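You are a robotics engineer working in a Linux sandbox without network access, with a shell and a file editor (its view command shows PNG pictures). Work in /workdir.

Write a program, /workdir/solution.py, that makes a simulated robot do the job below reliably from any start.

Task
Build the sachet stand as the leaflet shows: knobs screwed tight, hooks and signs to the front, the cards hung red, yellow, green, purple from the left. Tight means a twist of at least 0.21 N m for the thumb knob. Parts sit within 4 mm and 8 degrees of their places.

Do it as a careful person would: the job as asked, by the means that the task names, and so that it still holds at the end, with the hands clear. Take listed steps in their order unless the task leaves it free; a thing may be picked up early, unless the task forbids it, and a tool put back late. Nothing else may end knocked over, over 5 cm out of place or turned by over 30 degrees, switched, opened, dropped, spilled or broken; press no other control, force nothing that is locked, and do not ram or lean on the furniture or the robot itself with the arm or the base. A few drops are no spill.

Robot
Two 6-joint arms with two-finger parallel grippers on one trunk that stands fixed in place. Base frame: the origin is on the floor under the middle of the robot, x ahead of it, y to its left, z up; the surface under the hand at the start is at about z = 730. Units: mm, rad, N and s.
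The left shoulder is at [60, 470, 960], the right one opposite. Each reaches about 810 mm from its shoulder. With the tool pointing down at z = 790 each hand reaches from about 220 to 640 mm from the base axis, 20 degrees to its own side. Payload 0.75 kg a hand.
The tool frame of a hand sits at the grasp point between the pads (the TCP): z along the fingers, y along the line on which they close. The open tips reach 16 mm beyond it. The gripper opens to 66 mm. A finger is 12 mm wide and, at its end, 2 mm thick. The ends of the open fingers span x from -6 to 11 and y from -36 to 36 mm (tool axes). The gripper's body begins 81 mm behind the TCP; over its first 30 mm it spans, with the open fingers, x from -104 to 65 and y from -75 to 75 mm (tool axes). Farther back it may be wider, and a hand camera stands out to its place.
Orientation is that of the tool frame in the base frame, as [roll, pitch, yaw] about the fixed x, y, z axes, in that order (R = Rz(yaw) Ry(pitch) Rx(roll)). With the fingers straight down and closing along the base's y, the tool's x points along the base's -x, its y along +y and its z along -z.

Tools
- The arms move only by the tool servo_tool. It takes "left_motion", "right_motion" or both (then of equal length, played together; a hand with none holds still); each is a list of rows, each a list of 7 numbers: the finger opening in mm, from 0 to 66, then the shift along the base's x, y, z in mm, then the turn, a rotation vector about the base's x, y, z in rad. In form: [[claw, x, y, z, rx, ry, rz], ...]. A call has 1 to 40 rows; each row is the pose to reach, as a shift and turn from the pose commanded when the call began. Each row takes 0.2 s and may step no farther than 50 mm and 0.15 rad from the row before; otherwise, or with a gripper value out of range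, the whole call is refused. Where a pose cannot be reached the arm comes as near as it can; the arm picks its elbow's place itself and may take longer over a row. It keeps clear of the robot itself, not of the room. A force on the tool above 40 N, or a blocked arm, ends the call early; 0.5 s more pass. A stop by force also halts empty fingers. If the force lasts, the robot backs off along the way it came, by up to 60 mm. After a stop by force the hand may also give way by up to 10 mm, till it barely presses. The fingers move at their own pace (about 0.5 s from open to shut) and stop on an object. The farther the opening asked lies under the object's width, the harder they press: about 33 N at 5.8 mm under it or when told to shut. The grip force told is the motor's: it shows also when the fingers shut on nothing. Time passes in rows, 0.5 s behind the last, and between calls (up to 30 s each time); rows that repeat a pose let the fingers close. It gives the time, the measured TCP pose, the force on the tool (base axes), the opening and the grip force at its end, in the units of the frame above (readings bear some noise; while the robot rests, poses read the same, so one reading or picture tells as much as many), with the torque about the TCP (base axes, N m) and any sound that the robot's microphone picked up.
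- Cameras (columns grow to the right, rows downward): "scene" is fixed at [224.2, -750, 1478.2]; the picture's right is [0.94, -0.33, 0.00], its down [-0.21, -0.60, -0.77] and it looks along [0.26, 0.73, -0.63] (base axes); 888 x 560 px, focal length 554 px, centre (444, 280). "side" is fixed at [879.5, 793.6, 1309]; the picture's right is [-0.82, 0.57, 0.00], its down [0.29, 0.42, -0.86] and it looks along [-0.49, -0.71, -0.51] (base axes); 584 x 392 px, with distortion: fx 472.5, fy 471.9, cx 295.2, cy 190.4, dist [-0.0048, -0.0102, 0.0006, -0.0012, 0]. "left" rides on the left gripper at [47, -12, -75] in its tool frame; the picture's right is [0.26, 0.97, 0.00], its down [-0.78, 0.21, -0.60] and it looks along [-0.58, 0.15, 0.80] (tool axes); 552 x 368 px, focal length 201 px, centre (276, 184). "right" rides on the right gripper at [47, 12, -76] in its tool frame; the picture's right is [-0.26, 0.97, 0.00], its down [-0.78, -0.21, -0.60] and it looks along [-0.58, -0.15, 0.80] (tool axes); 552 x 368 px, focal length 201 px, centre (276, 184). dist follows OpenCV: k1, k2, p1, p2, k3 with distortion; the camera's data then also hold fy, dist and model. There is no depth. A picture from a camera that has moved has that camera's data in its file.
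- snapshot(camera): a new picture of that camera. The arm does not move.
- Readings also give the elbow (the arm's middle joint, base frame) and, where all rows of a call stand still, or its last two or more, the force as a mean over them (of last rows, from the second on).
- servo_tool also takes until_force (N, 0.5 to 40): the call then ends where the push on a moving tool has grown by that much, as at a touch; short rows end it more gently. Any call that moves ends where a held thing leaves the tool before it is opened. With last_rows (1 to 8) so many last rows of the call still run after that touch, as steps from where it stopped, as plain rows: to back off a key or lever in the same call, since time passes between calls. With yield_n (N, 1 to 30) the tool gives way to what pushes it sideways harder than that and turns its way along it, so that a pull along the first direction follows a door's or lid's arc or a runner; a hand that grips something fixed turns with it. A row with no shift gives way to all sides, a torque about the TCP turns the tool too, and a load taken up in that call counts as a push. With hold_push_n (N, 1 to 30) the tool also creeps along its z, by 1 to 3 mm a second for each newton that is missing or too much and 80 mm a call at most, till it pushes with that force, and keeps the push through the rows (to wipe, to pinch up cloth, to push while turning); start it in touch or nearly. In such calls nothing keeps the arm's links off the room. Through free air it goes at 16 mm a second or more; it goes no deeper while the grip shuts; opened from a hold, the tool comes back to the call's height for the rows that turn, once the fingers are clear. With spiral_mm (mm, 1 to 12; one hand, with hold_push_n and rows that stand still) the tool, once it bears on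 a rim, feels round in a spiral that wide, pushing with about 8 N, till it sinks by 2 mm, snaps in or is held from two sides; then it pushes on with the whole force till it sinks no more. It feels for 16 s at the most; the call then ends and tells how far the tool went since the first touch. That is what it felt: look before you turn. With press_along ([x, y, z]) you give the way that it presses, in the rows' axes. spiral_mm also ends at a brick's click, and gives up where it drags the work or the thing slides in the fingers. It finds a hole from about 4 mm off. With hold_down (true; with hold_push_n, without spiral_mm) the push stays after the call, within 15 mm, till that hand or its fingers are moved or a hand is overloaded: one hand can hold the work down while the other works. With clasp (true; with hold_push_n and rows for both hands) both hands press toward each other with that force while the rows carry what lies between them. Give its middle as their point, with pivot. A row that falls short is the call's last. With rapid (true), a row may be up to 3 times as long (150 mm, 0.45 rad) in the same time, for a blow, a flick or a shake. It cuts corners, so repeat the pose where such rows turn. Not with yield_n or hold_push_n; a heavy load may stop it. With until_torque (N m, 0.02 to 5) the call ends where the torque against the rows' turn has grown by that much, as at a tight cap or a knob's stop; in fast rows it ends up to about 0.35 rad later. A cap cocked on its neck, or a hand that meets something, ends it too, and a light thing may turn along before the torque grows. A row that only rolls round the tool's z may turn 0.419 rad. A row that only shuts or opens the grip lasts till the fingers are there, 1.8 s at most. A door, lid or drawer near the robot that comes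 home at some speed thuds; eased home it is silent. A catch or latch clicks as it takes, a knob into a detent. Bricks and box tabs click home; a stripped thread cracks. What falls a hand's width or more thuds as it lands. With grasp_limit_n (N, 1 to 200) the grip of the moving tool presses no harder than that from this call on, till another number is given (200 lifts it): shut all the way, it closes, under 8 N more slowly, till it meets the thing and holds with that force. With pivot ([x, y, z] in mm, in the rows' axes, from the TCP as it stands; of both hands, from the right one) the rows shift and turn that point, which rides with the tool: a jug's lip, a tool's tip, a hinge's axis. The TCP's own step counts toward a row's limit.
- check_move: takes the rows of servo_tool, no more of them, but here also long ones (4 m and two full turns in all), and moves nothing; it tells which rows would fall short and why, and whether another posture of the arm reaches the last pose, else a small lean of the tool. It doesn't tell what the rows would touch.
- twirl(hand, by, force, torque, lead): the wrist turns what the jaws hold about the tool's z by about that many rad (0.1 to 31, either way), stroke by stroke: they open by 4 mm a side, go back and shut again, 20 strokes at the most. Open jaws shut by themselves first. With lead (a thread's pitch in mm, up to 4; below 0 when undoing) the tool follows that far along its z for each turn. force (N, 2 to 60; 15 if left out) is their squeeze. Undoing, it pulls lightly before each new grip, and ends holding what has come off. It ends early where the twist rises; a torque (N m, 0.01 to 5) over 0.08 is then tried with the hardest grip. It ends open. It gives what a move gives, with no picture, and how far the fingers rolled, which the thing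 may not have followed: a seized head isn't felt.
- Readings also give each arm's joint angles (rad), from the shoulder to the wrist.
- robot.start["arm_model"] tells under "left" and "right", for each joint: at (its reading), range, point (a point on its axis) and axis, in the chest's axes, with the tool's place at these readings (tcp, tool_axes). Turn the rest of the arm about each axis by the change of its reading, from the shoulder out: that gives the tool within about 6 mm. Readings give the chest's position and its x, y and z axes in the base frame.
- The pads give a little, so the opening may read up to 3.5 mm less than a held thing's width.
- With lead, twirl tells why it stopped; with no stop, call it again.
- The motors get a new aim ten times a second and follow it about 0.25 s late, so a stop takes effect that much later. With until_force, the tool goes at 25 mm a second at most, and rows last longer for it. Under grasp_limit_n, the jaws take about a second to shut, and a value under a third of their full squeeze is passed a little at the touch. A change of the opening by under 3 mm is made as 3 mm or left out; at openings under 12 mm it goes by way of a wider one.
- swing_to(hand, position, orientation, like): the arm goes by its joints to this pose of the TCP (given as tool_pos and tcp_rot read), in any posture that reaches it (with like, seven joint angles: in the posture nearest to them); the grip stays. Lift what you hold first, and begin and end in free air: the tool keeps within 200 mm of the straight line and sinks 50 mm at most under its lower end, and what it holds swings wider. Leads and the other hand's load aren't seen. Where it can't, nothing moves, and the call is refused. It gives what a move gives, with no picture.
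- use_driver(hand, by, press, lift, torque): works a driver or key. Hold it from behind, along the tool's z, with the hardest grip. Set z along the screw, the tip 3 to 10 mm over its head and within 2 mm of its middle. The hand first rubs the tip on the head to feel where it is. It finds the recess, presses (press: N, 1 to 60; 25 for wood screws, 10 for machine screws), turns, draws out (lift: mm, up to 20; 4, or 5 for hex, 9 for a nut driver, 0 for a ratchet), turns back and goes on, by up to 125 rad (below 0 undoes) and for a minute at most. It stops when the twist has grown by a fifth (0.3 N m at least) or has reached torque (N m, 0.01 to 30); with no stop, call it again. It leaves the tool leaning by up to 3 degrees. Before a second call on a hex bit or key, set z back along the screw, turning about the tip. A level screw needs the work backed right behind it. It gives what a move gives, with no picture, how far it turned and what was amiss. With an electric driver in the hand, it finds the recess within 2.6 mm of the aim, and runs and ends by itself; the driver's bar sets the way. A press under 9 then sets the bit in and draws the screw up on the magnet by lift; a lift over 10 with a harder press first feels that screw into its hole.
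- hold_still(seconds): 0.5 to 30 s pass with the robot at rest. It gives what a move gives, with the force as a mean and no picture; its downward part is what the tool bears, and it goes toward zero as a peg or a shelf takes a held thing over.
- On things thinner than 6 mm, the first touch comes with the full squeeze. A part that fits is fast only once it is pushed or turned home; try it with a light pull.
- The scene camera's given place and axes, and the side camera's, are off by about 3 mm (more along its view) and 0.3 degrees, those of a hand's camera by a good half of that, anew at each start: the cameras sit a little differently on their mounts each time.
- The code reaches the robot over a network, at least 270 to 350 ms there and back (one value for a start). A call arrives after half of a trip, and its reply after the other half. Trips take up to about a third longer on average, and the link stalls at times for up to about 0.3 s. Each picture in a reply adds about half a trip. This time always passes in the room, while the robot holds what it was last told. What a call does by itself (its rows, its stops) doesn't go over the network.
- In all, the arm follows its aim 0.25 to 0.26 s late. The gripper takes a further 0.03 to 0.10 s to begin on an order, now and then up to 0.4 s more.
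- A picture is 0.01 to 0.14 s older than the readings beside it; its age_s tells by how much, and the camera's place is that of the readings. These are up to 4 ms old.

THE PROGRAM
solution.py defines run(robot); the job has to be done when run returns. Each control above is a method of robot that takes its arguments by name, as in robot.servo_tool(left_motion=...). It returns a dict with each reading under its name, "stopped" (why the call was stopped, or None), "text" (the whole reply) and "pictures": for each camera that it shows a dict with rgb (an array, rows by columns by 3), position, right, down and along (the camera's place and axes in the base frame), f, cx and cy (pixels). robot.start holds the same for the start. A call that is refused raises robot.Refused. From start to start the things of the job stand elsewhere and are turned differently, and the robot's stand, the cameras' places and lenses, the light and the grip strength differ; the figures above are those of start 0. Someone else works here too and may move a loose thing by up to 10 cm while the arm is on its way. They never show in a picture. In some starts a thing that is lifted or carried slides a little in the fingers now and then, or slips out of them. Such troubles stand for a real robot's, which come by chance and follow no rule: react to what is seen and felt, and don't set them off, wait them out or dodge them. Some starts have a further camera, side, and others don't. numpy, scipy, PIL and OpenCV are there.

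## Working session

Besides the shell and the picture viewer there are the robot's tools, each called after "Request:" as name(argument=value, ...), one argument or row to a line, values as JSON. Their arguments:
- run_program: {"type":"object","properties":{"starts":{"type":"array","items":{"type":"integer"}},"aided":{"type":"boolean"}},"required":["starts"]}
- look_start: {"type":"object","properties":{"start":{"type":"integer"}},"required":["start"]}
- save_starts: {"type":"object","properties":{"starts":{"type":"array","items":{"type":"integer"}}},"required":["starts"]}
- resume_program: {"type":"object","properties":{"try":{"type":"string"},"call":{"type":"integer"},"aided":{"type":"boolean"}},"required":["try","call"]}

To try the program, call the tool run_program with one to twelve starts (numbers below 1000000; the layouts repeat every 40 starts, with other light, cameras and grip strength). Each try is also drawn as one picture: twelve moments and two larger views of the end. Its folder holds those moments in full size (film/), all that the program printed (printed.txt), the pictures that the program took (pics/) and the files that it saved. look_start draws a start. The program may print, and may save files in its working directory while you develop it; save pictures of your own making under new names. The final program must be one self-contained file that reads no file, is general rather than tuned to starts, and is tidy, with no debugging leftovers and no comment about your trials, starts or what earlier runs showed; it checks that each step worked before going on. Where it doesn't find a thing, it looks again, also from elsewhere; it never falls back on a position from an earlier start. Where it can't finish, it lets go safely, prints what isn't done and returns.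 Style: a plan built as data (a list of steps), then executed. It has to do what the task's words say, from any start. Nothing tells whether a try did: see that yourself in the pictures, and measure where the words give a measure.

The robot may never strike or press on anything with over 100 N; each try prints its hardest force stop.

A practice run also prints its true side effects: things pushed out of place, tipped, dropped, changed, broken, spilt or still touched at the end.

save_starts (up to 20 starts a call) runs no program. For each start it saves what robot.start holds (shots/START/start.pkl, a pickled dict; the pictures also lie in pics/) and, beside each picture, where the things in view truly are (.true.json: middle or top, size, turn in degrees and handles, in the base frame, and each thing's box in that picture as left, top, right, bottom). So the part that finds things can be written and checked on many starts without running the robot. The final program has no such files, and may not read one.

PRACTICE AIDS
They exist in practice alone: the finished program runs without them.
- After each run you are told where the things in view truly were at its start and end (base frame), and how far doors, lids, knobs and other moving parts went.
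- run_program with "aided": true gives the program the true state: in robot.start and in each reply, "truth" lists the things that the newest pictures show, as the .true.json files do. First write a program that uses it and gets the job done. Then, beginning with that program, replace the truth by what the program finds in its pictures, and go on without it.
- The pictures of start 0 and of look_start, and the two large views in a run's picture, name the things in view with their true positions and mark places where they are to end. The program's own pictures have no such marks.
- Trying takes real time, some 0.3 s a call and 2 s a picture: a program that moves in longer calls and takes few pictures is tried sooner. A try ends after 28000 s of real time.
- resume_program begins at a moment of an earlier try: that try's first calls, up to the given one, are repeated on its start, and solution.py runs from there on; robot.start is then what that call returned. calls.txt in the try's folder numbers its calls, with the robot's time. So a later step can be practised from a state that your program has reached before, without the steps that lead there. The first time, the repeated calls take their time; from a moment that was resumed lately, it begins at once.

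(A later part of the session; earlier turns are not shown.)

```bash
cd /workdir; ls; wc -l src/*.py; cat build.py; free -m; nproc
```

```text
G
H
L
O
build.py
dev
mont.py
pics
runs
shots
solution.py
src
start0
summ.py
v
   102 src/a_maths.py
    76 src/b_kinematics.py
   144 src/c_shape.py
   127 src/d_parts.py
   121 src/e_picture.py
   345 src/f_estimate.py
   146 src/g_arm.py
   318 src/h_cell.py
   454 src/i_find.py
    80 src/j_hands.py
   225 src/k_foot.py
   286 src/l_seat.py
   149 src/m_ways.py
    43 src/n_bar.py
    92 src/o_knobs.py
    71 src/p_cards.py
   271 src/z_job.py
  3050 total
"""python3 build.py            -> final solution.py
   python3 build.py dev/x.py   -> solution.py with the dev hooks and that experiment appended"""
import sys,glob
src=''.join(open(f).read() for f in sorted(glob.glob('/workdir/src/[a-z]_*.py')))
if len(sys.argv)>1: src+='\n\n'+open('/workdir/dev/hooks.py').read()+''.join('\n\n'+open(f).read() for f in sys.argv[1:] if f!='-')
compile(src,'solution.py','exec'); open('/workdir/solution.py','w').write(src); print(len(src.split('\n')),'lines')
               total        used        free      shared  buff/cache   available
Mem:            3984         378        3603          13         253        3606
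Swap:              0           0           0
2
```

```bash
cd /workdir; cat src/a_maths.py src/b_kinematics.py src/c_shape.py
```

```text
"""Builds the sachet stand with both arms, guided by the hand cameras."""
from collections import namedtuple
from contextlib import suppress
from dataclasses import dataclass, field, replace
from itertools import product, takewhile
from operator import itemgetter

import cv2
import numpy as np
from scipy.sparse.csgraph import dijkstra
from scipy.spatial.transform import Rotation

rad, deg, norm = np.radians, np.degrees, np.linalg.norm
X, Y, Z = np.eye(3)
HANDS = ("left", "right")
OTHER = {"left": "right", "right": "left"}
TABLE = 730.0


# ---------------------------------------------------------------- rigid motions

def pose(p=(0, 0, 0), R=None):
    T = np.eye(4)
    T[:3, 3] = p
    if R is not None:
        T[:3, :3] = R
    return T


def skew(w):
    return np.array([[0, -w[2], w[1]], [w[2], 0, -w[0]], [-w[1], w[0], 0.0]])


def turn(w):
    angle = norm(w)
    if angle < 1e-12:
        return np.eye(3)
    K = skew(np.asarray(w) / angle)
    return np.eye(3) + np.sin(angle) * K + (1 - np.cos(angle)) * K @ K


def Rx(a):
    c, s = np.cos(a), np.sin(a)
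    return np.array([[1, 0, 0], [0, c, -s], [0, s, c]])


def Ry(a):
    c, s = np.cos(a), np.sin(a)
    return np.array([[c, 0, s], [0, 1, 0], [-s, 0, c]])


def Rz(a):
    c, s = np.cos(a), np.sin(a)
    return np.array([[c, -s, 0], [s, c, 0], [0, 0, 1]])


def rotvec(R):
    return Rotation.from_matrix(R).as_rotvec()


def inv(T):
    return pose(-T[:3, :3].T @ T[:3, 3], T[:3, :3].T)


def apply(T, points):
    return np.asarray(points, float) @ T[:3, :3].T + T[:3, 3]


def adjoint(T):
    A = np.zeros((6, 6))
    A[:3, :3] = A[3:, 3:] = T[:3, :3]
    A[:3, 3:] = skew(T[:3, 3]) @ T[:3, :3]
    return A


def unit(v):
    return np.asarray(v, float) / (norm(v, axis=-1, keepdims=True) + 1e-12)


def wrap(a):
    return (a + np.pi) % (2 * np.pi) - np.pi


def yaw_of(T):
    return np.arctan2(T[1, 0], T[0, 0])


def flat(x, y, z, yaw):
    return pose((x, y, z), Rz(yaw))


def shifted(T, d):
    return pose(T[:3, 3] + d, T[:3, :3])


def difference(A, B):
    """The shift and the turn, in base axes, that take pose A to pose B."""
    return B[:3, 3] - A[:3, 3], rotvec(B[:3, :3] @ A[:3, :3].T)


def angle_between(a, b):
    return deg(np.arccos(np.clip(unit(a) @ unit(b), -1, 1)))


# ---------------------------------------------------------------- the arms' build

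SIDE = {"left": -1, "right": 1}
LOWEST = np.array([-3.054, -1.815, 0.25, -3.054, 0.15, -3.054])
HIGHEST = np.array([3.054, 1.222, 3.107, 3.054, 2.199, 3.054])
UPPER_ARM, FOREARM, HAND = np.array([59.55, 0, 300]), 300.0, 199.7
DOWN = np.diag([-1.0, 1, -1])


def shoulder(hand):
    return np.array([60, -470.0 * SIDE[hand], 960])


def links(hand, q):
    """The poses of the upper arm, the forearm and the tool, then a point on each joint's axis and that axis."""
    s, base = SIDE[hand], shoulder(hand)
    waist = Rz(s * q[0])
    upper = waist @ Ry(q[1])
    elbow = base + upper @ UPPER_ARM
    fore = upper @ Ry(q[2])
    wrist = elbow + FOREARM * fore[:, 2]
    rolled = fore @ Rz(s * q[3])
    bent = rolled @ Ry(q[4])
    tool = pose(wrist + HAND * bent[:, 2], bent @ Rz(s * q[5]))
    axes = np.array([s * Z, waist[:, 1], waist[:, 1], s * fore[:, 2], rolled[:, 1], s * bent[:, 2]])
    return pose(base, upper), pose(elbow, fore), tool, np.array([base, base, elbow, wrist, wrist, wrist]), axes


def forward(hand, q):
    return links(hand, q)[2]


def jacobian(hand, q, point):
    """How each joint shifts a point (base frame) that rides on the tool, and how it turns the tool."""
    pivots, axes = links(hand, q)[3:]
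    return np.vstack([np.cross(axes, point - pivots).T, axes.T])


def inverse(hand, T):
    """The joint angles for a tool pose, elbow up; the arm is left straight where the pose lies too far."""
    s, w = SIDE[hand], T[:3, 3] - HAND * T[:3, 2] - shoulder(hand)
    upper, kink = norm(UPPER_ARM), np.arctan2(UPPER_ARM[0], UPPER_ARM[2])
    cosine = (w @ w - upper ** 2 - FOREARM ** 2) / (2 * upper * FOREARM)
    fold = np.arccos(max(cosine, -1)) if cosine < 1 else 1 - cosine
    q1, q3 = np.arctan2(w[1], w[0]), fold + kink
    q2 = np.arctan2(np.hypot(w[0], w[1]), w[2]) - np.arctan2(FOREARM * np.sin(fold), upper + FOREARM * np.cos(fold)) - kink
    M = (Rz(q1) @ Ry(q2 + q3)).T @ T[:3, :3]
    return np.array([s * q1, q2, q3, s * np.arctan2(M[1, 2], M[0, 2]), np.arccos(np.clip(M[2, 2], -1, 1)),
                     s * np.arctan2(M[2, 1], -M[2, 0])])


def within_reach(hand, T, reach=592.0):
    """The pose itself, or one that is as much nearer the shoulder as the arm's length asks."""
    w = T[:3, 3] - HAND * T[:3, 2] - shoulder(hand)
    return shifted(T, min(np.sqrt(max(reach ** 2 - w[2] ** 2, 0)) - norm(w[:2]), 0) * unit(w * [1, 1, 0]))


def joint_room(q):
    """How far the nearest joint is from its limit."""
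    return min((q - LOWEST).min(), (HIGHEST - q).min())


def gravity_load(hand, q):
    """The arm's own weight on each joint, as a share of the most that it can be."""
    _, _, tool, pivots, axes = links(hand, q)
    middles = np.array([(pivots[1] + pivots[2]) / 2, (pivots[2] + pivots[3]) / 2, (pivots[3] + tool[:3, 3]) / 2])
    borne = np.array([[0, 0, 0], [1, 1, 1], [0, 1, 1], [0, 0, 1], [0, 0, 1], [0, 0, 0]])
    levers = borne @ middles - borne.sum(1)[:, None] * pivots
    return (levers[:, 0] * axes[:, 1] - levers[:, 1] * axes[:, 0]) / [1, 1300, 550, 100, 100, 1]


def leaning(point, toward=0.0, tilt=0.0, roll=0.0):
    """A tool pose whose fingers lean from straight down toward an azimuth, rolled about their own axis."""
    return pose(point, Rz(toward) @ Ry(-tilt) @ DOWN @ Rz(roll))


# ---------------------------------------------------------------- shapes

MATERIALS = ("any", "blue", "wood", "dark", "white", "red", "yellow", "green", "purple", "steel")


def boxes_from(extents):
    """Boxes from their ranges along x, y and z. A box is five rows: its middle, its three axes and its half sizes."""
    extents = np.asarray(extents, float)
    axes = np.tile(np.eye(3), (len(extents), 1, 1))
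    return np.concatenate([extents.mean(2)[:, None], axes, np.abs(np.diff(extents)).transpose(0, 2, 1) / 2], 1)


def placed(T, boxes):
    return np.concatenate([apply(T, boxes[:, :1]), boxes[:, 1:4] @ T[:3, :3].T, boxes[:, 4:]], 1)


def corners(boxes):
    signs = np.array([[x, y, z] for x in (-1, 1) for y in (-1, 1) for z in (-1, 1)])
    return boxes[:, :1] + (signs * boxes[:, 4:]) @ boxes[:, 1:4]


def separation(ours, theirs, enough=40.0):
    """For each of our boxes, about how far it is from the nearest of theirs; below zero where they overlap."""
    spans = [(np.abs(b[:, 1:4]) * b[:, 4, :, None]).sum(1) for b in (ours, theirs)]
    apart = (np.abs(ours[:, None, 0] - theirs[None, :, 0]) - spans[0][:, None] - spans[1][None]).max(2)
    i, j = np.nonzero(apart < enough)
    a, b = ours[i], theirs[j]
    crossed = np.cross(a[:, 1:4, None], b[:, None, 1:4]).reshape(-1, 9, 3)
    lengths = norm(crossed, axis=2, keepdims=True)
    axes = np.concatenate([a[:, 1:4], b[:, 1:4], crossed / np.maximum(lengths, 1e-6)], 1).transpose(0, 2, 1)
    gaps = np.abs((a[:, :1] - b[:, :1]) @ axes) - a[:, 4:] @ np.abs(a[:, 1:4] @ axes) - b[:, 4:] @ np.abs(b[:, 1:4] @ axes)
    gaps[:, 0, 6:][lengths[..., 0] < 1e-3] = -np.inf
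    out = np.full(len(ours), enough)
    np.minimum.at(out, i, gaps[:, 0].max(1))
    return out


class Shape:
    """A rigid thing: convex solids, which hide what lies behind them, and edges to look for."""

    def __init__(self):
        self.solids, self.boxes, self.parts = [], np.zeros((0, 5, 3)), []
        self.cache, self.spots = None, np.zeros((0, 7))

    def paint(self, points, normal, material):
        """Spots that show a material to whoever faces them; with no normal, to all sides."""
        rest = np.tile(np.r_[normal, MATERIALS.index(material)], (len(points), 1))
        self.spots = np.vstack([self.spots, np.c_[points, rest]])
        return self

    def edge(self, a, b, face1, face2, material, radius=0.0, weight=1.0):
        """The faces are given as vectors from the edge across them; a radius makes it a rod's outline."""
        a, b = np.asarray(a, float), np.asarray(b, float)
        length = norm(b - a)
        trim = min(0.7, length / 8) if length > 4 else 0.0
        count = max(1, round(length - 2 * trim))
        along = trim + (np.arange(count) + 0.5) / count * (length - 2 * trim)
        points = a + np.outer(along / length, b - a)
        rest = np.r_[(b - a) / length, face1, face2, MATERIALS.index(material), radius, weight, len(self.parts)]
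        self.parts.append(np.hstack([points, np.tile(rest, (count, 1))]))
        return self

    def prism(self, outline, low, high, material, T=np.eye(4), weight=1.0, skip=""):
        """A convex, anticlockwise outline drawn out along z; skip names edges to leave out: b(ottom), t(op), s(ide)."""
        outline = np.asarray(outline, float)
        count, middle, R = len(outline), outline.mean(0), T[:3, :3]
        rise = R[:, 2] * (high - low)
        bottom = apply(T, np.c_[outline, np.full(count, low)])
        normals, offsets = [R[:, 2], -R[:, 2]], [R[:, 2] @ (bottom[0] + rise), -R[:, 2] @ bottom[0]]
        for i in range(count):
            a, b = bottom[i], bottom[(i + 1) % count]
            out = unit(np.cross(b - a, R[:, 2]))
            normals.append(out)
            offsets.append(out @ a)
            across = 2 * out * (out @ (apply(T, np.r_[middle, low]) - a))
            if material and "b" not in skip:
                self.edge(a, b, rise, across, material, weight=weight)
            if material and "t" not in skip:
                self.edge(a + rise, b + rise, -rise, across, material, weight=weight)
            if material and "s" not in skip:
                self.edge(a, a + rise, b - a, bottom[i - 1] - a, material, weight=weight)
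        self.solids.append((np.array(normals), np.array(offsets)))
        extent = np.c_[np.c_[outline.min(0), outline.max(0)].T, [low, high]].T
        self.boxes = np.concatenate([self.boxes, placed(T, boxes_from([extent]))])
        return self

    def box(self, middle, size, material, **options):
        (x, y, z), (w, d, h) = middle, np.asarray(size) / 2
        return self.prism(rectangle(x, y, 2 * w, 2 * d), z - h, z + h, material, **options)

    def loop(self, outline, z, material, T=np.eye(4), inside=True, weight=1.0):
        """The rim of a hole or of a printed patch; the material lies inside it or around it."""
        points = apply(T, np.c_[outline, np.full(len(outline), z)])
        for a, b in zip(points, np.roll(points, -1, 0)):
            across = unit(np.cross(T[:3, 2], b - a))
            across = across * (across @ (points.mean(0) - a)) * (2 if inside else -2)
            self.edge(a, b, across, across, material, weight=weight)
        return self

    def rod(self, a, b, radius, material="any", weight=1.0, solid=True):
        for side in (radius, -radius):
            self.edge(a, b, np.zeros(3), np.zeros(3), material, side, weight)
        if solid:
            axis = unit(np.subtract(b, a))
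            side = unit(np.cross(axis, X if abs(axis[0]) < 0.9 else Y))
            T = pose(a, np.c_[side, np.cross(axis, side), axis])
            self.prism(ring(0, 0, radius, 6), 0, norm(np.subtract(b, a)), None, T)
        return self

    def turned_to(self, eye):
        """The spots that face an eye in the shape's frame."""
        normals = self.spots[:, 3:6]
        return self.spots[(unit(eye - self.spots[:, :3]) * normals).sum(1) >= 0.3 * norm(normals, axis=1)]

    @property
    def samples(self):
        if self.cache is None:
            self.cache = np.vstack(self.parts)
        return self.cache


def rectangle(x, y, width, depth):
    return np.array([[-1, -1], [1, -1], [1, 1], [-1, 1]]) * [width / 2, depth / 2] + [x, y]


def ring(x, y, radius, count=16, phase=0.0):
    a = phase + np.arange(count) * 2 * np.pi / count
    return np.c_[x + radius * np.cos(a), y + radius * np.sin(a)]


def hidden(eye, points, solids, skin=0.25):
    """Which points the solids hide from the eye; all in one frame."""
    out = np.zeros(len(points), bool)
    rays = points - eye
    for normals, offsets in solids:
        gap = offsets - skin - normals @ eye
        rate = rays @ normals.T
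        t = gap / np.where(np.abs(rate) < 1e-9, 1e-9, rate)
        enter = np.where(rate < 0, t, 0).max(1)
        leave = np.where(rate >= 0, t, 1).min(1)
        out |= enter < leave
    return out
```

```bash
cd /workdir; cat src/d_parts.py src/e_picture.py
```

```text
# ---------------------------------------------------------------- the things of the job; each one's front faces its own -y

UPRIGHT = pose(R=Rx(np.pi / 2))
SOCKETS = [(-135, 30), (135, 30)]
PLATE_TOP, SOCKET_TOP, HOLDER_TOP, HOLDER_Y = 6.0, 50.0, 18.5, -47.0
POST_LENGTH, STUD_TOP, BAR_THICKNESS = 200.0, 226.0, 14.0
HOOK_HOLES, HOOK_Y, SLOT_Y = (-93, -31, 31, 93), -7.0, 10.0
WIRE = np.array([[0, -7, 10], [0, -54, 10.3], [0, -68.5, 15.5]])
CARD_HOLE = np.array([[-8, 122], [8, 122], [8, 132.3], [0, 140.6], [-8, 132.3]])
COLOURS = ("red", "yellow", "green", "purple")


def lattice(xs, ys, zs):
    return np.array([(x, y, z) for x in xs for y in ys for z in zs], float)


def foot_shape():
    shape = Shape().box((0, 0, PLATE_TOP / 2), (304, 124, PLATE_TOP), "blue")
    shape.paint(lattice((-135, -70, 70, 135), (-45, -5), [PLATE_TOP]), Z, "blue").paint(lattice((-60, 0, 60), [45], [PLATE_TOP]), Z, "blue")
    shape.paint(lattice((-30, 0, 30), [HOLDER_Y], [HOLDER_TOP]), Z, "dark")
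    for x, y in SOCKETS:
        shape.prism(rectangle(x, y, 31, 31), PLATE_TOP, SOCKET_TOP, "blue", skip="b", weight=0.5)
        shape.loop(rectangle(x, y, 21, 21), SOCKET_TOP, "any", inside=False, weight=0.5)
    shape.prism(rectangle(0, HOLDER_Y, 89, 18), PLATE_TOP, HOLDER_TOP, "dark")
    return shape.loop(rectangle(0, HOLDER_Y, 71, 5), HOLDER_TOP, "dark", weight=0.4)


def bar_shape():
    shape = Shape().box((0, 0, BAR_THICKNESS / 2), (298, 34, BAR_THICKNESS), "any")
    shape.paint(lattice((-114, -62, 0, 62, 114), [-5], [BAR_THICKNESS]), Z, "white").paint(lattice((-112, 112), [9], [BAR_THICKNESS]), Z, "white")
    shape.paint(lattice((-90, -30, 30, 90), [-17], [7]), -Y, "red")
    for x, _ in SOCKETS:
        shape.loop(ring(x, 0, 4.6), BAR_THICKNESS, "white", inside=False)
    for x in HOOK_HOLES:
        shape.loop(rectangle(x, HOOK_Y, 8.3, 8.3), BAR_THICKNESS, "white", inside=False)
    shape.loop(rectangle(0, SLOT_Y, 150.8, 4.6), BAR_THICKNESS, "white", inside=False)
    return shape.loop(rectangle(0, 7, 220, 6), 17, "red", UPRIGHT)


def post_shape():
    shape = Shape().box((0, 0, POST_LENGTH / 2), (20, 20, POST_LENGTH), "any")
    for side in (X, Y, -X, -Y):
        shape.paint(lattice([0], [0], (20, 60, 100, 140, 180)) + 10 * side, side, "steel")
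    return shape.rod((0, 0, POST_LENGTH), (0, 0, STUD_TOP), 4).loop(ring(0, 0, 3.8, 10), STUD_TOP, "any")


def hook_shape():
    shape = Shape().box((0, 0, 9), (14, 14, 18), "dark").box((0, 0, -6), (7, 7, 12), "any", weight=0.5)
    shape.rod(WIRE[0], WIRE[1], 2).rod(WIRE[1], WIRE[2], 2).paint(np.linspace((0, -16, 10), WIRE[1], 5), 0 * Z, "steel")
    shape.paint(lattice((-3, 3), (-3, 3), [18]), Z, "dark")
    for side in (X, Y, -X):
        shape.paint(lattice([0], [0], (5, 13)) + 7 * side, side, "dark")
    return shape.edge(WIRE[2] - 1.5 * X, WIRE[2] + 1.5 * X, 9 * Y, 9 * Y, "any")


def knob_shape():
    shape = Shape().prism(ring(0, 0, 15, 8, np.pi / 8), 4.5, 16, "dark").prism(ring(0, 0, 8, 8), 0, 4.5, None)
    shape.paint(np.c_[ring(0, 0, 3, 4), [16] * 4], Z, "red").paint(np.c_[ring(0, 0, 11, 6), [16] * 6], Z, "dark")
    return shape.loop(ring(0, 0, 7), 16, "red")


def card_shape(colour):
    shape = Shape().box((0, 0, 75), (42, 1.5, 150), colour)
    for side in (Y, -Y):
        shape.paint(lattice((-14, 14), [0], (45, 75, 105, 120, 140)) + 0.75 * side, side, colour)
        shape.loop(CARD_HOLE, 0.75 * side[1], colour, UPRIGHT, inside=False)
    return shape


def sign_shape(width, height):
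    return Shape().box((0, 0, height / 2), (width, 4, height), "any")


def tray_shape(middle, racks):
    shape = Shape().box((*middle, 4), (260, 300, 8), "wood")
    shape.paint(lattice((-115, -40, 40, 115), (-135, -60, 60, 135), [8]) + (*middle, 0), Z, "wood")
    for x, y, width, depth, top in racks:
        shape.prism(rectangle(x, y, width, depth), 8, top, "wood", skip="b", weight=0.35)
    return shape


TRAYS = ("left tray", "right tray")
FULL_RACKS = {"left tray": boxes_from([((-50, 50), (-15, 15), (0, 236))]), "right tray": boxes_from([((-120, 120), (120, 130), (0, 160))])}
SHAPES = {
    "edge": Shape().edge(-450 * Y, 450 * Y, 50 * X, 50 * X, "any"),
    "foot": foot_shape(), "bar": bar_shape(), "plate": sign_shape(70, 52), "header": sign_shape(150, 62),
    "left tray": tray_shape((15, -110), [(0, 0, 108.5, 38, 43), (44, -155, 174, 26, 22)]),
    "right tray": tray_shape((0, 20), [(0, 125, 253, 27, 38), (0, 0, 169, 22, 22), (0, -90, 88.5, 22, 22)]),
    **{f"post {i}": post_shape() for i in (1, 2)}, **{f"knob {i}": knob_shape() for i in (1, 2)},
    **{f"hook {i}": hook_shape() for i in (1, 2, 3, 4)}, **{f"{c} card": card_shape(c) for c in COLOURS}}


# ---------------------------------------------------------------- the room that an arm takes

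FINGER = [((-3, 9), (0, 3), (2, 16)), ((-9, 12), (0, 8), (-16, 2)), ((-16, 17), (1, 15), (-36, -16)),
          ((-23, 31), (3, 24), (-62, -36)), ((-22, 22), (3, 25), (-80, -62))]
PADS = boxes_from([((-3, 9), (-8, 8), (-6, 16))])
FINGER_OUTLINES = [
    [(-3, 0, 16), (10, 0, 16), (-3, 3, 16), (10, 3, 16), (-24, 4, -56), (-24, 22, -56), (19, 4, -40), (20, 20, -40),
     (21, 24, -62), (21, 4, -62)],
    [(x, y, z) for x, z in [(18, -40), (27, -46), (31, -52), (31.5, -57), (28, -61), (20, -62)] for y in (4, 23)],
    [(x, y, z) for x in (-22, 21.5) for y in (4, 25) for z in (-58, -78)]]
FINGER_EDGES = [((9.7, 2.2, 12.8), (17.7, 16.6, -24.9), (-8, -2, -2)), ((8, -0.4, 15), (-1, -0.6, 14.4), (0, 2, -10)),
                ((-2, -0.1, 9.4), (-18.9, 4.3, -39.6), (8, 3, 0))]
GRIPPER_BODY = boxes_from([((-22, 22), (-75, 75), (-102, -80)), ((20, 66), (-25, 25), (-102, -73)),
                           ((-105, -20), (-24, 24), (-138, -98)), ((-45, 38), (-32, 32), (-225, -102))])
UPPER_ARM_BOXES = boxes_from([((-30, 30), (-40, 40), (0, 300)), ((-30, 90), (-40, 40), (270, 335))])
FOREARM_BOXES = boxes_from([((-30, 30), (-35, 35), (0, 300))])
SLACK = np.array([4, 2, 0, 0, 0] * 2 + [-2] * 4 + [-12] * 3)
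TRUNK_FRONT = 178.0
BEAM = Shape().prism(rectangle(TRUNK_FRONT - 219, 0, 438, 1220), 780, 834, None)
TRUNK = boxes_from([((-260, TRUNK_FRONT + 6), (-610, 610), (774, 840)), ((-240, -170), (-35, 35), (834, 1700))])


def gripper_boxes(gap):
    fingers = [(x, [s * (gap / 2 + v) for v in y], z) for s in (-1, 1) for x, y, z in FINGER]
    return np.concatenate([boxes_from(fingers), GRIPPER_BODY])


def fingers_shape(gap):
    shape = Shape()
    for mirror in ([1, -1, 1], [1, 1, 1]):
        for a, b, face in np.array(FINGER_EDGES):
            shape.edge((a + gap / 2 * Y) * mirror, (b + gap / 2 * Y) * mirror, face * mirror, face * mirror, "dark")
    return shape


# ---------------------------------------------------------------- pictures

DIRECTIONS = 12
LOOKS = {
    "any": lambda r, b, light: np.ones_like(r),
    "blue": lambda r, b, light: ramp(b - r, 0.15, 0.3) * ramp(-r, 0.02, 0.09) * ramp(b, 0.04, 0.11),
    "wood": lambda r, b, light: (ramp(r - b, 0.2, 0.36) * ramp(r, 0.02, 0.08) * ramp(-r, -0.5, -0.38)
                                 * ramp(-b, 0.05, 0.15) * ramp(b, -0.95, -0.7)),
    "dark": lambda r, b, light: ramp(-light, -0.68, -0.48) * ramp(-np.abs(r - b), -0.55, -0.3),
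    "white": lambda r, b, light: ramp(light, 0.6, 0.95) * ramp(-np.abs(r - b), -0.3, -0.15),
    "red": lambda r, b, light: ramp(r, 0.27, 0.42) * ramp(r + b, 0.05, 0.2) * ramp(-b, -0.18, -0.06),
    "yellow": lambda r, b, light: ramp(-b, 0.35, 0.5) * ramp(-b - 2.4 * r, -0.05, 0.1) * ramp(r, -0.1, 0),
    "green": lambda r, b, light: ramp(-r, 0.04, 0.13) * ramp(-b, 0.08, 0.2),
    "purple": lambda r, b, light: ramp(r, 0.04, 0.12) * ramp(b, 0.03, 0.12),
    "steel": lambda r, b, light: ramp(light, 0.3, 0.5) * ramp(-np.abs(r - b), -0.36, -0.2)}


def ramp(x, low, high):
    return np.clip((x - low) / (high - low), 0, 1)


def grey_level(rgb):
    """The colour that the neutral, well lit parts of a picture have."""
    pixels = cv2.blur(rgb, (5, 5))[::3, ::3].reshape(-1, 3).astype(float) + 1
    bright = pixels.mean(1)
    pixels = pixels[(bright > np.percentile(bright, 55)) & (bright < np.percentile(bright, 96))]
    cast = np.zeros(2)
    for limit in (0.22, 0.12, 0.08):
        tint = np.log(pixels[:, [0, 2]] / pixels[:, [1]])
        near = norm(tint - cast, axis=1) < limit
        if near.sum() > 50:
            cast = np.median(tint[near], 0)
    return np.exp([cast[0], 0, cast[1]]) * np.percentile(pixels[:, 1], 70)


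class Recent(dict):
    """Remembers the arrays that were last worked out, as far as they take little memory."""

    def recall(self, key, make):
        if key in self:
            self[key] = self.pop(key)
        else:
            self[key] = make()
            while sum(array.nbytes for array in self.values()) > 5e7:
                del self[next(iter(self))]
        return self[key]


class Picture:
    """One picture, with its colours told apart and its edges at hand."""
    recent = Recent()

    def __init__(self, name, data, grey):
        self.name, self.f = name, data["f"]
        self.centre = np.array([data["cx"], data["cy"]]) - 0.5
        rgb = np.ascontiguousarray(data["rgb"][..., :3])
        if "dist" in data:
            given = np.array([[data["f"], 0, self.centre[0]], [0, data.get("fy", self.f), self.centre[1]], [0, 0, 1]])
            plain = np.array([[self.f, 0, self.centre[0]], [0, self.f, self.centre[1]], [0, 0, 1]])
            rgb = cv2.undistort(rgb, given, np.array(data["dist"], float), None, plain)
        self.rgb, self.grey, self.token = rgb, grey.astype(np.float32), object()
        self.size = np.array(rgb.shape[1::-1])
        self.tone = cv2.GaussianBlur((rgb / self.grey + 0.12) ** 0.6, (0, 0), 0.6)
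        self.blocked = np.zeros(rgb.shape[:2], np.uint8)
        self.edges = None
        grain = np.abs(self.tone[2:, 2:] - self.tone[:-2, 2:])[::3, ::3]
        self.noise = max(float(np.percentile(norm(grain, axis=2), 45)), 0.006)

    def project(self, points):
        """Points in the camera's frame to pixels."""
        return points[..., :2] / np.maximum(points[..., 2:], 1.0) * self.f + self.centre

    def rays(self, pixels):
        pixels = np.asarray(pixels, float)
        return np.concatenate([(pixels - self.centre) / self.f, np.ones_like(pixels[..., :1])], -1)

    def tints(self):
        """How much redder and how much bluer than green each pixel is, and how light."""
        colour = self.rgb / self.grey
        soft = np.log(cv2.GaussianBlur(colour, (0, 0), 0.9) + 0.05)
        return np.stack([soft[..., 0] - soft[..., 1], soft[..., 2] - soft[..., 1], cv2.GaussianBlur(colour.max(2), (0, 0), 0.7)])

    def material(self, name):
        """How much each pixel looks like that material, from 0 to 1."""
        return self.recent.recall((self.token, name), lambda: LOOKS[name](*self.recent.recall(self.token, self.tints)))

    def edge_distance(self, material, direction):
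        """The distance to the nearest edge that has the material on the side of that direction."""
        direction %= DIRECTIONS // 2 if material == "any" else DIRECTIONS
        return self.recent.recall((self.token, material, direction), lambda: self.distances(material, direction))

    def distances(self, material, direction):
        if self.edges is None:
            soft = cv2.GaussianBlur(self.tone, (0, 0), 0.7)
            gx, gy = (cv2.Sobel(soft, cv2.CV_32F, *order, scale=1000 / 4) for order in ((1, 0), (0, 1)))
            level = 1000 * (0.022 + 1.1 * self.noise)
            rows, cols = np.nonzero(cv2.Canny(gx.astype(np.int16), gy.astype(np.int16), 0.6 * level, level, L2gradient=True))
            gx, gy = gx[rows, cols], gy[rows, cols]
            self.edges = rows, cols, 0.5 * np.arctan2(2 * (gx * gy).sum(1), (gx * gx - gy * gy).sum(1))
        rows, cols, angles = self.edges
        a = direction * 2 * np.pi / DIRECTIONS
        keep = (np.abs(np.cos(angles - a)) > 0.9) & (self.blocked[rows, cols] == 0)
        pixels, step = np.c_[cols, rows][keep], np.array([np.cos(a), np.sin(a)])
        if material != "any" and len(pixels):
            near = self.material(material)
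            pixels = pixels[np.maximum(sample(near, pixels + 1.5 * step), sample(near, pixels + 3 * step)) > 0.4]
        free = np.ones(self.blocked.shape, np.uint8)
        free[pixels[:, 1], pixels[:, 0]] = 0
        return (np.minimum(cv2.distanceTransform(free, cv2.DIST_L2, 3), 63) * 4).astype(np.uint8)


def sample(image, pixels):
    """The image at these (column, row) places, interpolated."""
    pixels = np.asarray(pixels, np.float32)
    count = pixels[..., 0].size
    padded = np.zeros((-(-count // 1000) * 1000 or 1000, 2), np.float32)
    padded[:count] = pixels.reshape(-1, 2)
    values = cv2.remap(image, padded.reshape(-1, 1000, 2), None, cv2.INTER_LINEAR, borderMode=cv2.BORDER_REPLICATE)
    return values.reshape(len(padded), -1)[:count].reshape(pixels.shape[:-1] + image.shape[2:])
```

```bash
cd /workdir; cat src/f_estimate.py
```

```text
# ---------------------------------------------------------------- the estimate of where everything is

def spread(shift, tilt, lift=None, spin=None):
    """Standard deviations of a pose (mm and degrees): along and about x and y, then along and about z."""
    lift, spin = shift if lift is None else lift, tilt if spin is None else spin
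    return np.array([shift, shift, lift, rad(tilt), rad(tilt), rad(spin)])


@dataclass
class Frame:
    parent: str
    columns: slice
    base: np.ndarray
    shape: Shape = None
    shown: bool = True


@dataclass
class Sighting:
    """The edge samples of one thing that a picture can show."""
    name: str
    points: np.ndarray
    tangents: np.ndarray
    sides: np.ndarray
    outline: np.ndarray
    materials: np.ndarray
    weights: np.ndarray
    edges: np.ndarray

    def only(self, index):
        return Sighting(self.name, *(column[index] for column in list(vars(self).values())[1:]))


def facing(picture, name, shape, T):
    """A shape's edge samples, three pixels apart, that stand out when it has this pose in the camera's frame."""
    S = shape.samples
    points, tangents = apply(T, S[:, :3]), S[:, 3:6] @ T[:3, :3].T
    bulge = unit(np.cross(tangents, points)) * S[:, 13:14]
    points = points + bulge
    pixels = picture.project(points)
    along = picture.project(points + tangents) - pixels
    normals = unit(along[:, ::-1] * [1, -1])
    widths = [((picture.project(points + 0.02 * (S[:, k:k + 3] @ T[:3, :3].T - 2 * bulge)) - pixels) * normals).sum(1) * 50
              for k in (6, 9)]
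    narrow, wide = np.sort(np.abs(widths), 0)
    outline = (widths[0] * widths[1] > 0) | (narrow < 0.3)
    keep = np.diff(np.floor(np.cumsum(np.minimum(norm(along, axis=1) / 3, 1))), prepend=0) > 0
    return Sighting(name, apply(inv(T), points), S[:, 3:6], np.sign(widths[0] + widths[1]), outline, S[:, 12].astype(int),
                    S[:, 14], S[:, 15].astype(int)).only(keep & np.where(outline, wide > 1.0, narrow > 3.0))


def edge_numbers(sightings):
    return np.unique(np.concatenate([1000 * i + s.edges for i, s in enumerate(sightings)]), return_inverse=True)[1]


def edge_bias(picture, depth):
    """The variance in pixels of the error that all samples of one edge share."""
    return 0.3 ** 2 + (0.22 * picture.f / depth) ** 2


@dataclass
class Fit:
    """What a picture says: the correction, what remains unsure, and the share of each thing's edges that was found."""
    step: np.ndarray = None
    shrink: np.ndarray = None
    surprise: float = 0.0
    support: dict = field(default_factory=dict)
    counts: dict = field(default_factory=dict)

    @property
    def share(self):
        return sum(self.support[n] * c for n, c in self.counts.items()) / max(1, sum(self.counts.values()))

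    @property
    def merit(self):
        return self.share - 0.002 * self.surprise ** 2


class Estimate:
    """A tree of frames with one joint covariance, corrected by fitting the things' edges to pictures."""

    def __init__(self):
        self.frames, self.arms = {}, {}
        self.P = np.zeros((0, 0))
        self.random = np.random.default_rng(0)

    def grow(self, sigma):
        n = len(self.P)
        self.P = np.pad(self.P, (0, len(sigma)))
        self.P[n:, n:] = np.diag(np.square(sigma))
        return slice(n, n + len(sigma))

    def put(self, name, parent, base, sigma, shape=None):
        """Sets a frame down afresh, forgetting what was known about it."""
        if name not in self.frames:
            self.frames[name] = Frame(parent, self.grow(sigma), base.copy(), shape)
            return
        frame = self.frames[name]
        frame.parent, frame.base, frame.shape, frame.shown = parent, base.copy(), shape or frame.shape, True
        self.P[frame.columns] = self.P[:, frame.columns] = 0
        self.loosen(name, sigma)

    def loosen(self, name, sigma, about=np.eye(4)):
        """Adds doubt about a frame, given in the axes of another pose in that frame."""
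        c, A = self.frames[name].columns, adjoint(about)
        self.P[c, c] += A @ np.diag(np.square(sigma)) @ A.T

    def pose(self, name, step=None):
        if name is None:
            return np.eye(4)
        if name in self.arms:
            return self.arms[name].true_pose(step)
        frame = self.frames[name]
        T = self.pose(frame.parent, step) @ frame.base
        return T if step is None else T @ pose(step[frame.columns][:3], turn(step[frame.columns][3:]))

    def relative(self, name, to):
        return inv(self.pose(to)) @ self.pose(name)

    def twists(self, name):
        """How each unknown moves a frame, as twists in the base frame."""
        S = np.zeros((6, len(self.P)))
        while name is not None:
            if name in self.arms:
                S[:, self.arms[name].columns] = self.arms[name].twists()
                break
            S[:, self.frames[name].columns] = adjoint(self.pose(name))
            name = self.frames[name].parent
        return S

    def doubt(self, name, to, at=(0, 0, 0)):
        """The covariance of a frame's point and turn against another frame, in base axes."""
        A = adjoint(pose(-apply(self.pose(name), at))) @ (self.twists(name) - self.twists(to))
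        return A @ self.P @ A.T

    def attach(self, name, parent):
        """From now on the frame rides on another parent."""
        frame = self.frames[name]
        A = np.eye(len(self.P))
        A[frame.columns] = adjoint(inv(self.pose(name))) @ (self.twists(name) - self.twists(parent))
        frame.base, frame.parent = self.relative(name, parent), parent
        self.P = A @ self.P @ A.T

    def ride(self, name, camera):
        """A thing that was just found in a picture shares that camera's doubt, but for its height and its tilt."""
        c, A = self.frames[name].columns, np.eye(len(self.P))
        T, eye, S = self.pose(name), self.pose(camera)[:3, 3], self.twists(camera)
        move, ray = S[:3] + np.cross(S[3:].T, T[:3, 3]).T, T[:3, 3] - eye
        level = np.vstack([move - np.outer(ray / ray[2], move[2]), np.outer(Z, S[5])])
        A[c] += adjoint(pose(R=T[:3, :3].T)) @ level
        self.P = A @ self.P @ A.T

    def save(self):
        return self.P.copy(), {n: replace(f) for n, f in self.frames.items()}, [arm.errors.copy() for arm in self.arms.values()]

    def restore(self, saved):
        self.P, self.frames = saved[0].copy(), {n: replace(f) for n, f in saved[1].items()}
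        for arm, errors in zip(self.arms.values(), saved[2]):
            arm.errors = errors.copy()

    def accept(self, fit):
        for frame in self.frames.values():
            frame.base = frame.base @ pose(fit.step[frame.columns][:3], turn(fit.step[frame.columns][3:]))
        for arm in self.arms.values():
            arm.errors += fit.step[arm.columns]
        self.P = self.P - fit.shrink
        self.P = (self.P + self.P.T) / 2

    def observe(self, A, misfit, sigma):
        """Takes in a direct measurement: A times the unknowns equals the misfit."""
        gain = self.P @ A.T @ np.linalg.inv(A @ self.P @ A.T + np.diag(np.square(sigma)))
        self.accept(Fit(gain @ misfit, gain @ A @ self.P))

    def visible(self, picture, name, points, step=None, skin=0.25):
        """Which of a thing's points lie in the picture, hidden neither by an arm nor by a thing; and their pixels."""
        eye = self.pose(picture.name, step)
        points = apply(inv(eye) @ self.pose(name, step), points)
        pixels = picture.project(points)
        index = np.flatnonzero((points[:, 2] > 12) & np.all((pixels > 4) & (pixels < picture.size - 5), 1))
        cells = np.round(pixels[index]).astype(int)
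        index = index[picture.blocked[cells[:, 1], cells[:, 0]] == 0]
        index = index[~hidden(eye[:3, 3], apply(eye, points[index]), BEAM.solids)]
        for other, frame in self.frames.items():
            if frame.shape and frame.shown and frame.shape.solids and len(index):
                back = inv(self.pose(other, step)) @ eye
                index = index[~hidden(back[:3, 3], apply(back, points[index]), frame.shape.solids, skin)]
        return index, pixels[index]

    def sighting(self, picture, name, step=None):
        s = facing(picture, name, self.frames[name].shape, inv(self.pose(picture.name, step)) @ self.pose(name, step))
        return s.only(self.visible(picture, name, s.points, step)[0])

    def likeness(self, picture, name, step=None):
        """For each of a thing's spots that the picture shows, how much it has the colour that it should."""
        spots = self.frames[name].shape.turned_to((inv(self.pose(name, step)) @ self.pose(picture.name, step))[:3, 3])
        index, pixels = self.visible(picture, name, spots[:, :3], step, 2.1)
        return np.array([sample(picture.material(MATERIALS[int(m)]), pixel[None])[0] for m, pixel in zip(spots[index, 6], pixels)])

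    def project(self, picture, sightings, step, moves):
        """Pixels, inward normals, depths and the pixels' derivatives for all samples."""
        eye, out = inv(self.pose(picture.name, step)), []
        for s in sightings:
            T = eye @ self.pose(s.name, step)
            p = apply(T, s.points)
            pixels = picture.project(p)
            normals = unit((picture.project(p + s.tangents @ T[:3, :3].T) - pixels)[:, ::-1] * [1, -1]) * s.sides[:, None]
            move = moves[s.name]
            dp = move[:3] + np.cross(move[3:].T, p[:, None, :]).transpose(0, 2, 1)
            depth = np.maximum(p[:, 2], 5)[:, None, None]
            out.append((pixels, normals, depth.ravel(), picture.f / depth * (dp[:, :2] - p[:, :2, None] / depth * dp[:, 2:])))
        return [np.concatenate(column) for column in zip(*out)]

    def fit(self, picture, names, effort=1.0):
        """Searches the picture, as widely as the doubt asks, for the things' edges. Changes nothing."""
        sightings = [s for s in (self.sighting(picture, n) for n in names) if len(s.points)]
        if sum(len(s.points) for s in sightings) < 8:
            return Fit(np.zeros(len(self.P)), 0 * self.P, 0.0, dict.fromkeys(names, 0.0), dict.fromkeys(names, 0))
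        own, back = self.twists(picture.name), adjoint(inv(self.pose(picture.name)))
        A = {n: back @ (self.twists(n) - own) for n in names}
        stack = np.vstack([a * np.repeat([1, 100], 3)[:, None] for a in A.values()])
        values, vectors = np.linalg.eigh(stack @ self.P @ stack.T)
        gain = self.P @ stack.T @ (vectors[:, values > 1e-4] / np.sqrt(values[values > 1e-4]))
        moves = {n: a @ gain for n, a in A.items()}
        guesses = self.search(picture, sightings, gain, moves, effort)
        fits = [self.refine(picture, names, gain, moves, z) for z in guesses]
        return max(fits, key=lambda fit: fit.merit)

    def forecast(self, picture, names):
        """The covariance that a picture would leave if it showed the things' edges where they are expected."""
        sightings, back = [self.sighting(picture, n) for n in names], adjoint(inv(self.pose(picture.name)))
        moves = {n: back @ (self.twists(n) - self.twists(picture.name)) for n in names}
        _, normals, depth, J = self.project(picture, sightings, None, moves)
        J, edge = np.einsum("ni,nik->nk", normals, J), edge_numbers(sightings)
        trust = np.concatenate([s.weights * np.where(s.outline, 1, 0.3) for s in sightings])
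        w = trust / (1 + edge_bias(picture, depth) * np.bincount(edge, minlength=1)[edge])
        return np.linalg.solve(np.eye(len(self.P)) + self.P @ (J.T * w) @ J, self.P)

    def search(self, picture, sightings, gain, moves, effort):
        """A coarse search by distance to like edges; gives the best few distinct guesses."""
        size = gain.shape[1]
        pixels, normals, _, J = self.project(picture, sightings, None, moves)
        materials = np.concatenate([s.materials for s in sightings])
        weights = np.concatenate([s.weights * np.where(s.outline, 1, 0.4) for s in sightings])
        some = self.random.permutation(len(pixels))[:260]
        pixels, normals, J, materials, weights = (a[some] for a in (pixels, normals, J, materials, weights))
        across = np.einsum("ni,nik->nk", normals, J)
        values, axes = np.linalg.eigh(across.T @ across / len(some))
        reach = np.sqrt(np.maximum(values, 0))
        if size == 0 or reach.max() < 0.8:
            return [np.zeros(size)]
        axes, reach = axes[:, reach > 0.25], reach[reach > 0.25]
        bins = np.round(np.arctan2(normals[:, 1], normals[:, 0]) * DIRECTIONS / (2 * np.pi)).astype(int) % DIRECTIONS
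        keys, layer = np.unique(np.c_[materials, bins], axis=0, return_inverse=True)
        layers = np.stack([picture.edge_distance(MATERIALS[m], b) for m, b in keys])
        layers = np.pad(np.where(picture.blocked > 0, 254, np.minimum(layers, 250)), ((0, 0), (1, 1), (1, 1)), constant_values=254)
        (width, height), layer = picture.size + 2, layer.ravel()
        slopes = (J @ axes).astype(np.float32)

        def score(zs, scale):
            if len(zs) > 1500:
                return np.concatenate([score(half, scale) for half in np.array_split(zs, 2)])
            z = zs.astype(np.float32)
            u = np.clip(pixels[:, 0] + 1.5 + z @ slopes[:, 0].T, 0, width - 1).astype(np.int32)
            v = np.clip(pixels[:, 1] + 1.5 + z @ slopes[:, 1].T, 0, height - 1).astype(np.int32)
            table = np.exp(-0.5 * (np.arange(256) / 4 / scale) ** 2).astype(np.float32)
            table[254] = 0.25
            return table[layers.ravel()[(layer * height + v) * width + u]] @ weights / weights.sum() - 0.004 * (zs ** 2).sum(1)

        def leaders(zs, scores, apart, most):
            chosen, order = [], np.argsort(-scores)[:400]
            while len(order) and len(chosen) < most:
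                chosen.append(order[0])
                order = order[norm((zs[order] - zs[order[0]]) * reach, axis=1) > apart]
            return zs[chosen], scores[chosen]

        scale = float(np.clip(norm(reach) / 3.5, 1.5, 9))
        count = int(effort * np.clip(150 * np.prod(np.maximum(1.6 * reach / scale, 1)), 300, 5000))
        zs = np.vstack([np.zeros(len(reach)), 1.35 * self.random.standard_normal((count, len(reach)))])
        zs, scores = leaders(zs, score(zs, scale), scale, 24)
        while True:
            for shrink in (0.9, 0.5):
                jumps = self.random.standard_normal((len(zs), 36, len(reach))) * np.minimum(shrink * scale / reach, 0.7)
                jumps[:, 0] = 0
                tries = zs[:, None] + jumps
                scores = score(tries.reshape(-1, len(reach)), scale).reshape(len(zs), -1)
                zs, scores = tries[np.arange(len(zs)), scores.argmax(1)], scores.max(1)
            if scale <= 1.5:
                break
            zs, scores = leaders(zs, scores, 0.7 * scale, max(8, len(zs) * 2 // 3))
            scale = max(1.5, scale * 0.62)
        zs, scores = leaders(zs, scores, 2.0, 3)
        return [axes @ z for z, s in zip(zs, scores) if s > scores[0] - 0.08]

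    @staticmethod
    def match(picture, pixels, normals, materials, scale):
        """For each sample, the offset along its normal to the likeliest edge, and how clear that edge is."""
        span = int(2 * min(2.5 * scale, 8)) + 3
        offsets = np.arange(-span - 2, span + 3) / 2
        line = pixels[:, None] + offsets[:, None] * normals[:, None]
        sideways = (normals[:, ::-1] * [1, -1])[:, None]
        tones = sum(sample(picture.tone, line + k * sideways) for k in (-2.2, -0.75, 0.75, 2.2)) / 4
        strength = norm(tones[:, 3:-1] - tones[:, 1:-3], axis=2) + norm(tones[:, 4:] - tones[:, :-4], axis=2) / 2
        offsets, line = offsets[2:-2], line[:, 2:-2]
        likeness = np.ones_like(strength)
        for m in set(materials) - {0}:
            rows = materials == m
            near = picture.material(MATERIALS[m])
            likeness[rows] = np.maximum(*(sample(near, line[rows] + k * normals[rows, None]) for k in (1.5, 3.0)))
        before, peak, after = strength[:, :-2], strength[:, 1:-1], strength[:, 2:]
        clear = ramp(peak, 0.008 + 0.55 * picture.noise, 0.03 + 1.6 * picture.noise) * (0.3 + 0.7 * likeness[:, 1:-1])
        clear *= (peak >= before) & (peak > after)
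        merit = clear * np.sqrt(peak) * np.exp(-0.5 * (offsets[1:-1] / (1.3 * scale)) ** 2)
        best = np.arange(len(pixels)), merit.argmax(1)
        curve = np.minimum(before[best] - 2 * peak[best] + after[best], -1e-9)
        return offsets[1:-1][best[1]] + np.clip(0.25 * (before[best] - after[best]) / curve, -0.25, 0.25), clear[best]

    def refine(self, picture, names, gain, moves, z):
        """Gauss-Newton on the edges found near the guess."""
        size = len(z)
        sightings = [self.sighting(picture, n, gain @ z) for n in names]
        counts = {s.name: len(s.points) for s in sightings}
        if sum(counts.values()) < 8:
            return Fit(0 * gain @ z, 0 * self.P, 0.0, dict.fromkeys(names, 0.0), counts)
        materials, trust = (np.concatenate([getattr(s, k) for s in sightings]) for k in ("materials", "weights"))
        owner = np.repeat(np.arange(len(names)), list(counts.values()))
        edge = edge_numbers(sightings)
        for scale in (2.5, 1.8, 1.3, 1.0, 0.9):
            pixels, normals, depth, J = self.project(picture, sightings, gain @ z, moves)
            offsets, clear = self.match(picture, pixels, normals, materials, scale)
            J = np.einsum("ni,nik->nk", normals, J)
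            bias = edge_bias(picture, depth)
            width = np.sqrt((0.8 * scale) ** 2 + bias)
            change = np.zeros(size)
            for _ in range(3):
                rest = offsets - J @ change
                good = clear / (1 + (rest / width) ** 2) ** 2
                w = trust * good / (0.5 ** 2 + 0.5 * bias * np.bincount(edge, good)[edge])
                H = np.eye(size) + (J * w[:, None]).T @ J
                change = np.linalg.solve(H, J.T @ (w * offsets) - z)
            z = z + change
        found = (np.abs(offsets - J @ change) < 1.2 * width) * np.minimum(1.5 * clear, 1)
        support = {n: float(found[owner == i] @ trust[owner == i] / max(trust[owner == i].sum(), 1e-9)) for i, n in enumerate(names)}
        return Fit(gain @ z, gain @ (np.eye(size) - np.linalg.inv(H)) @ gain.T, float(norm(z)), support, counts)
```

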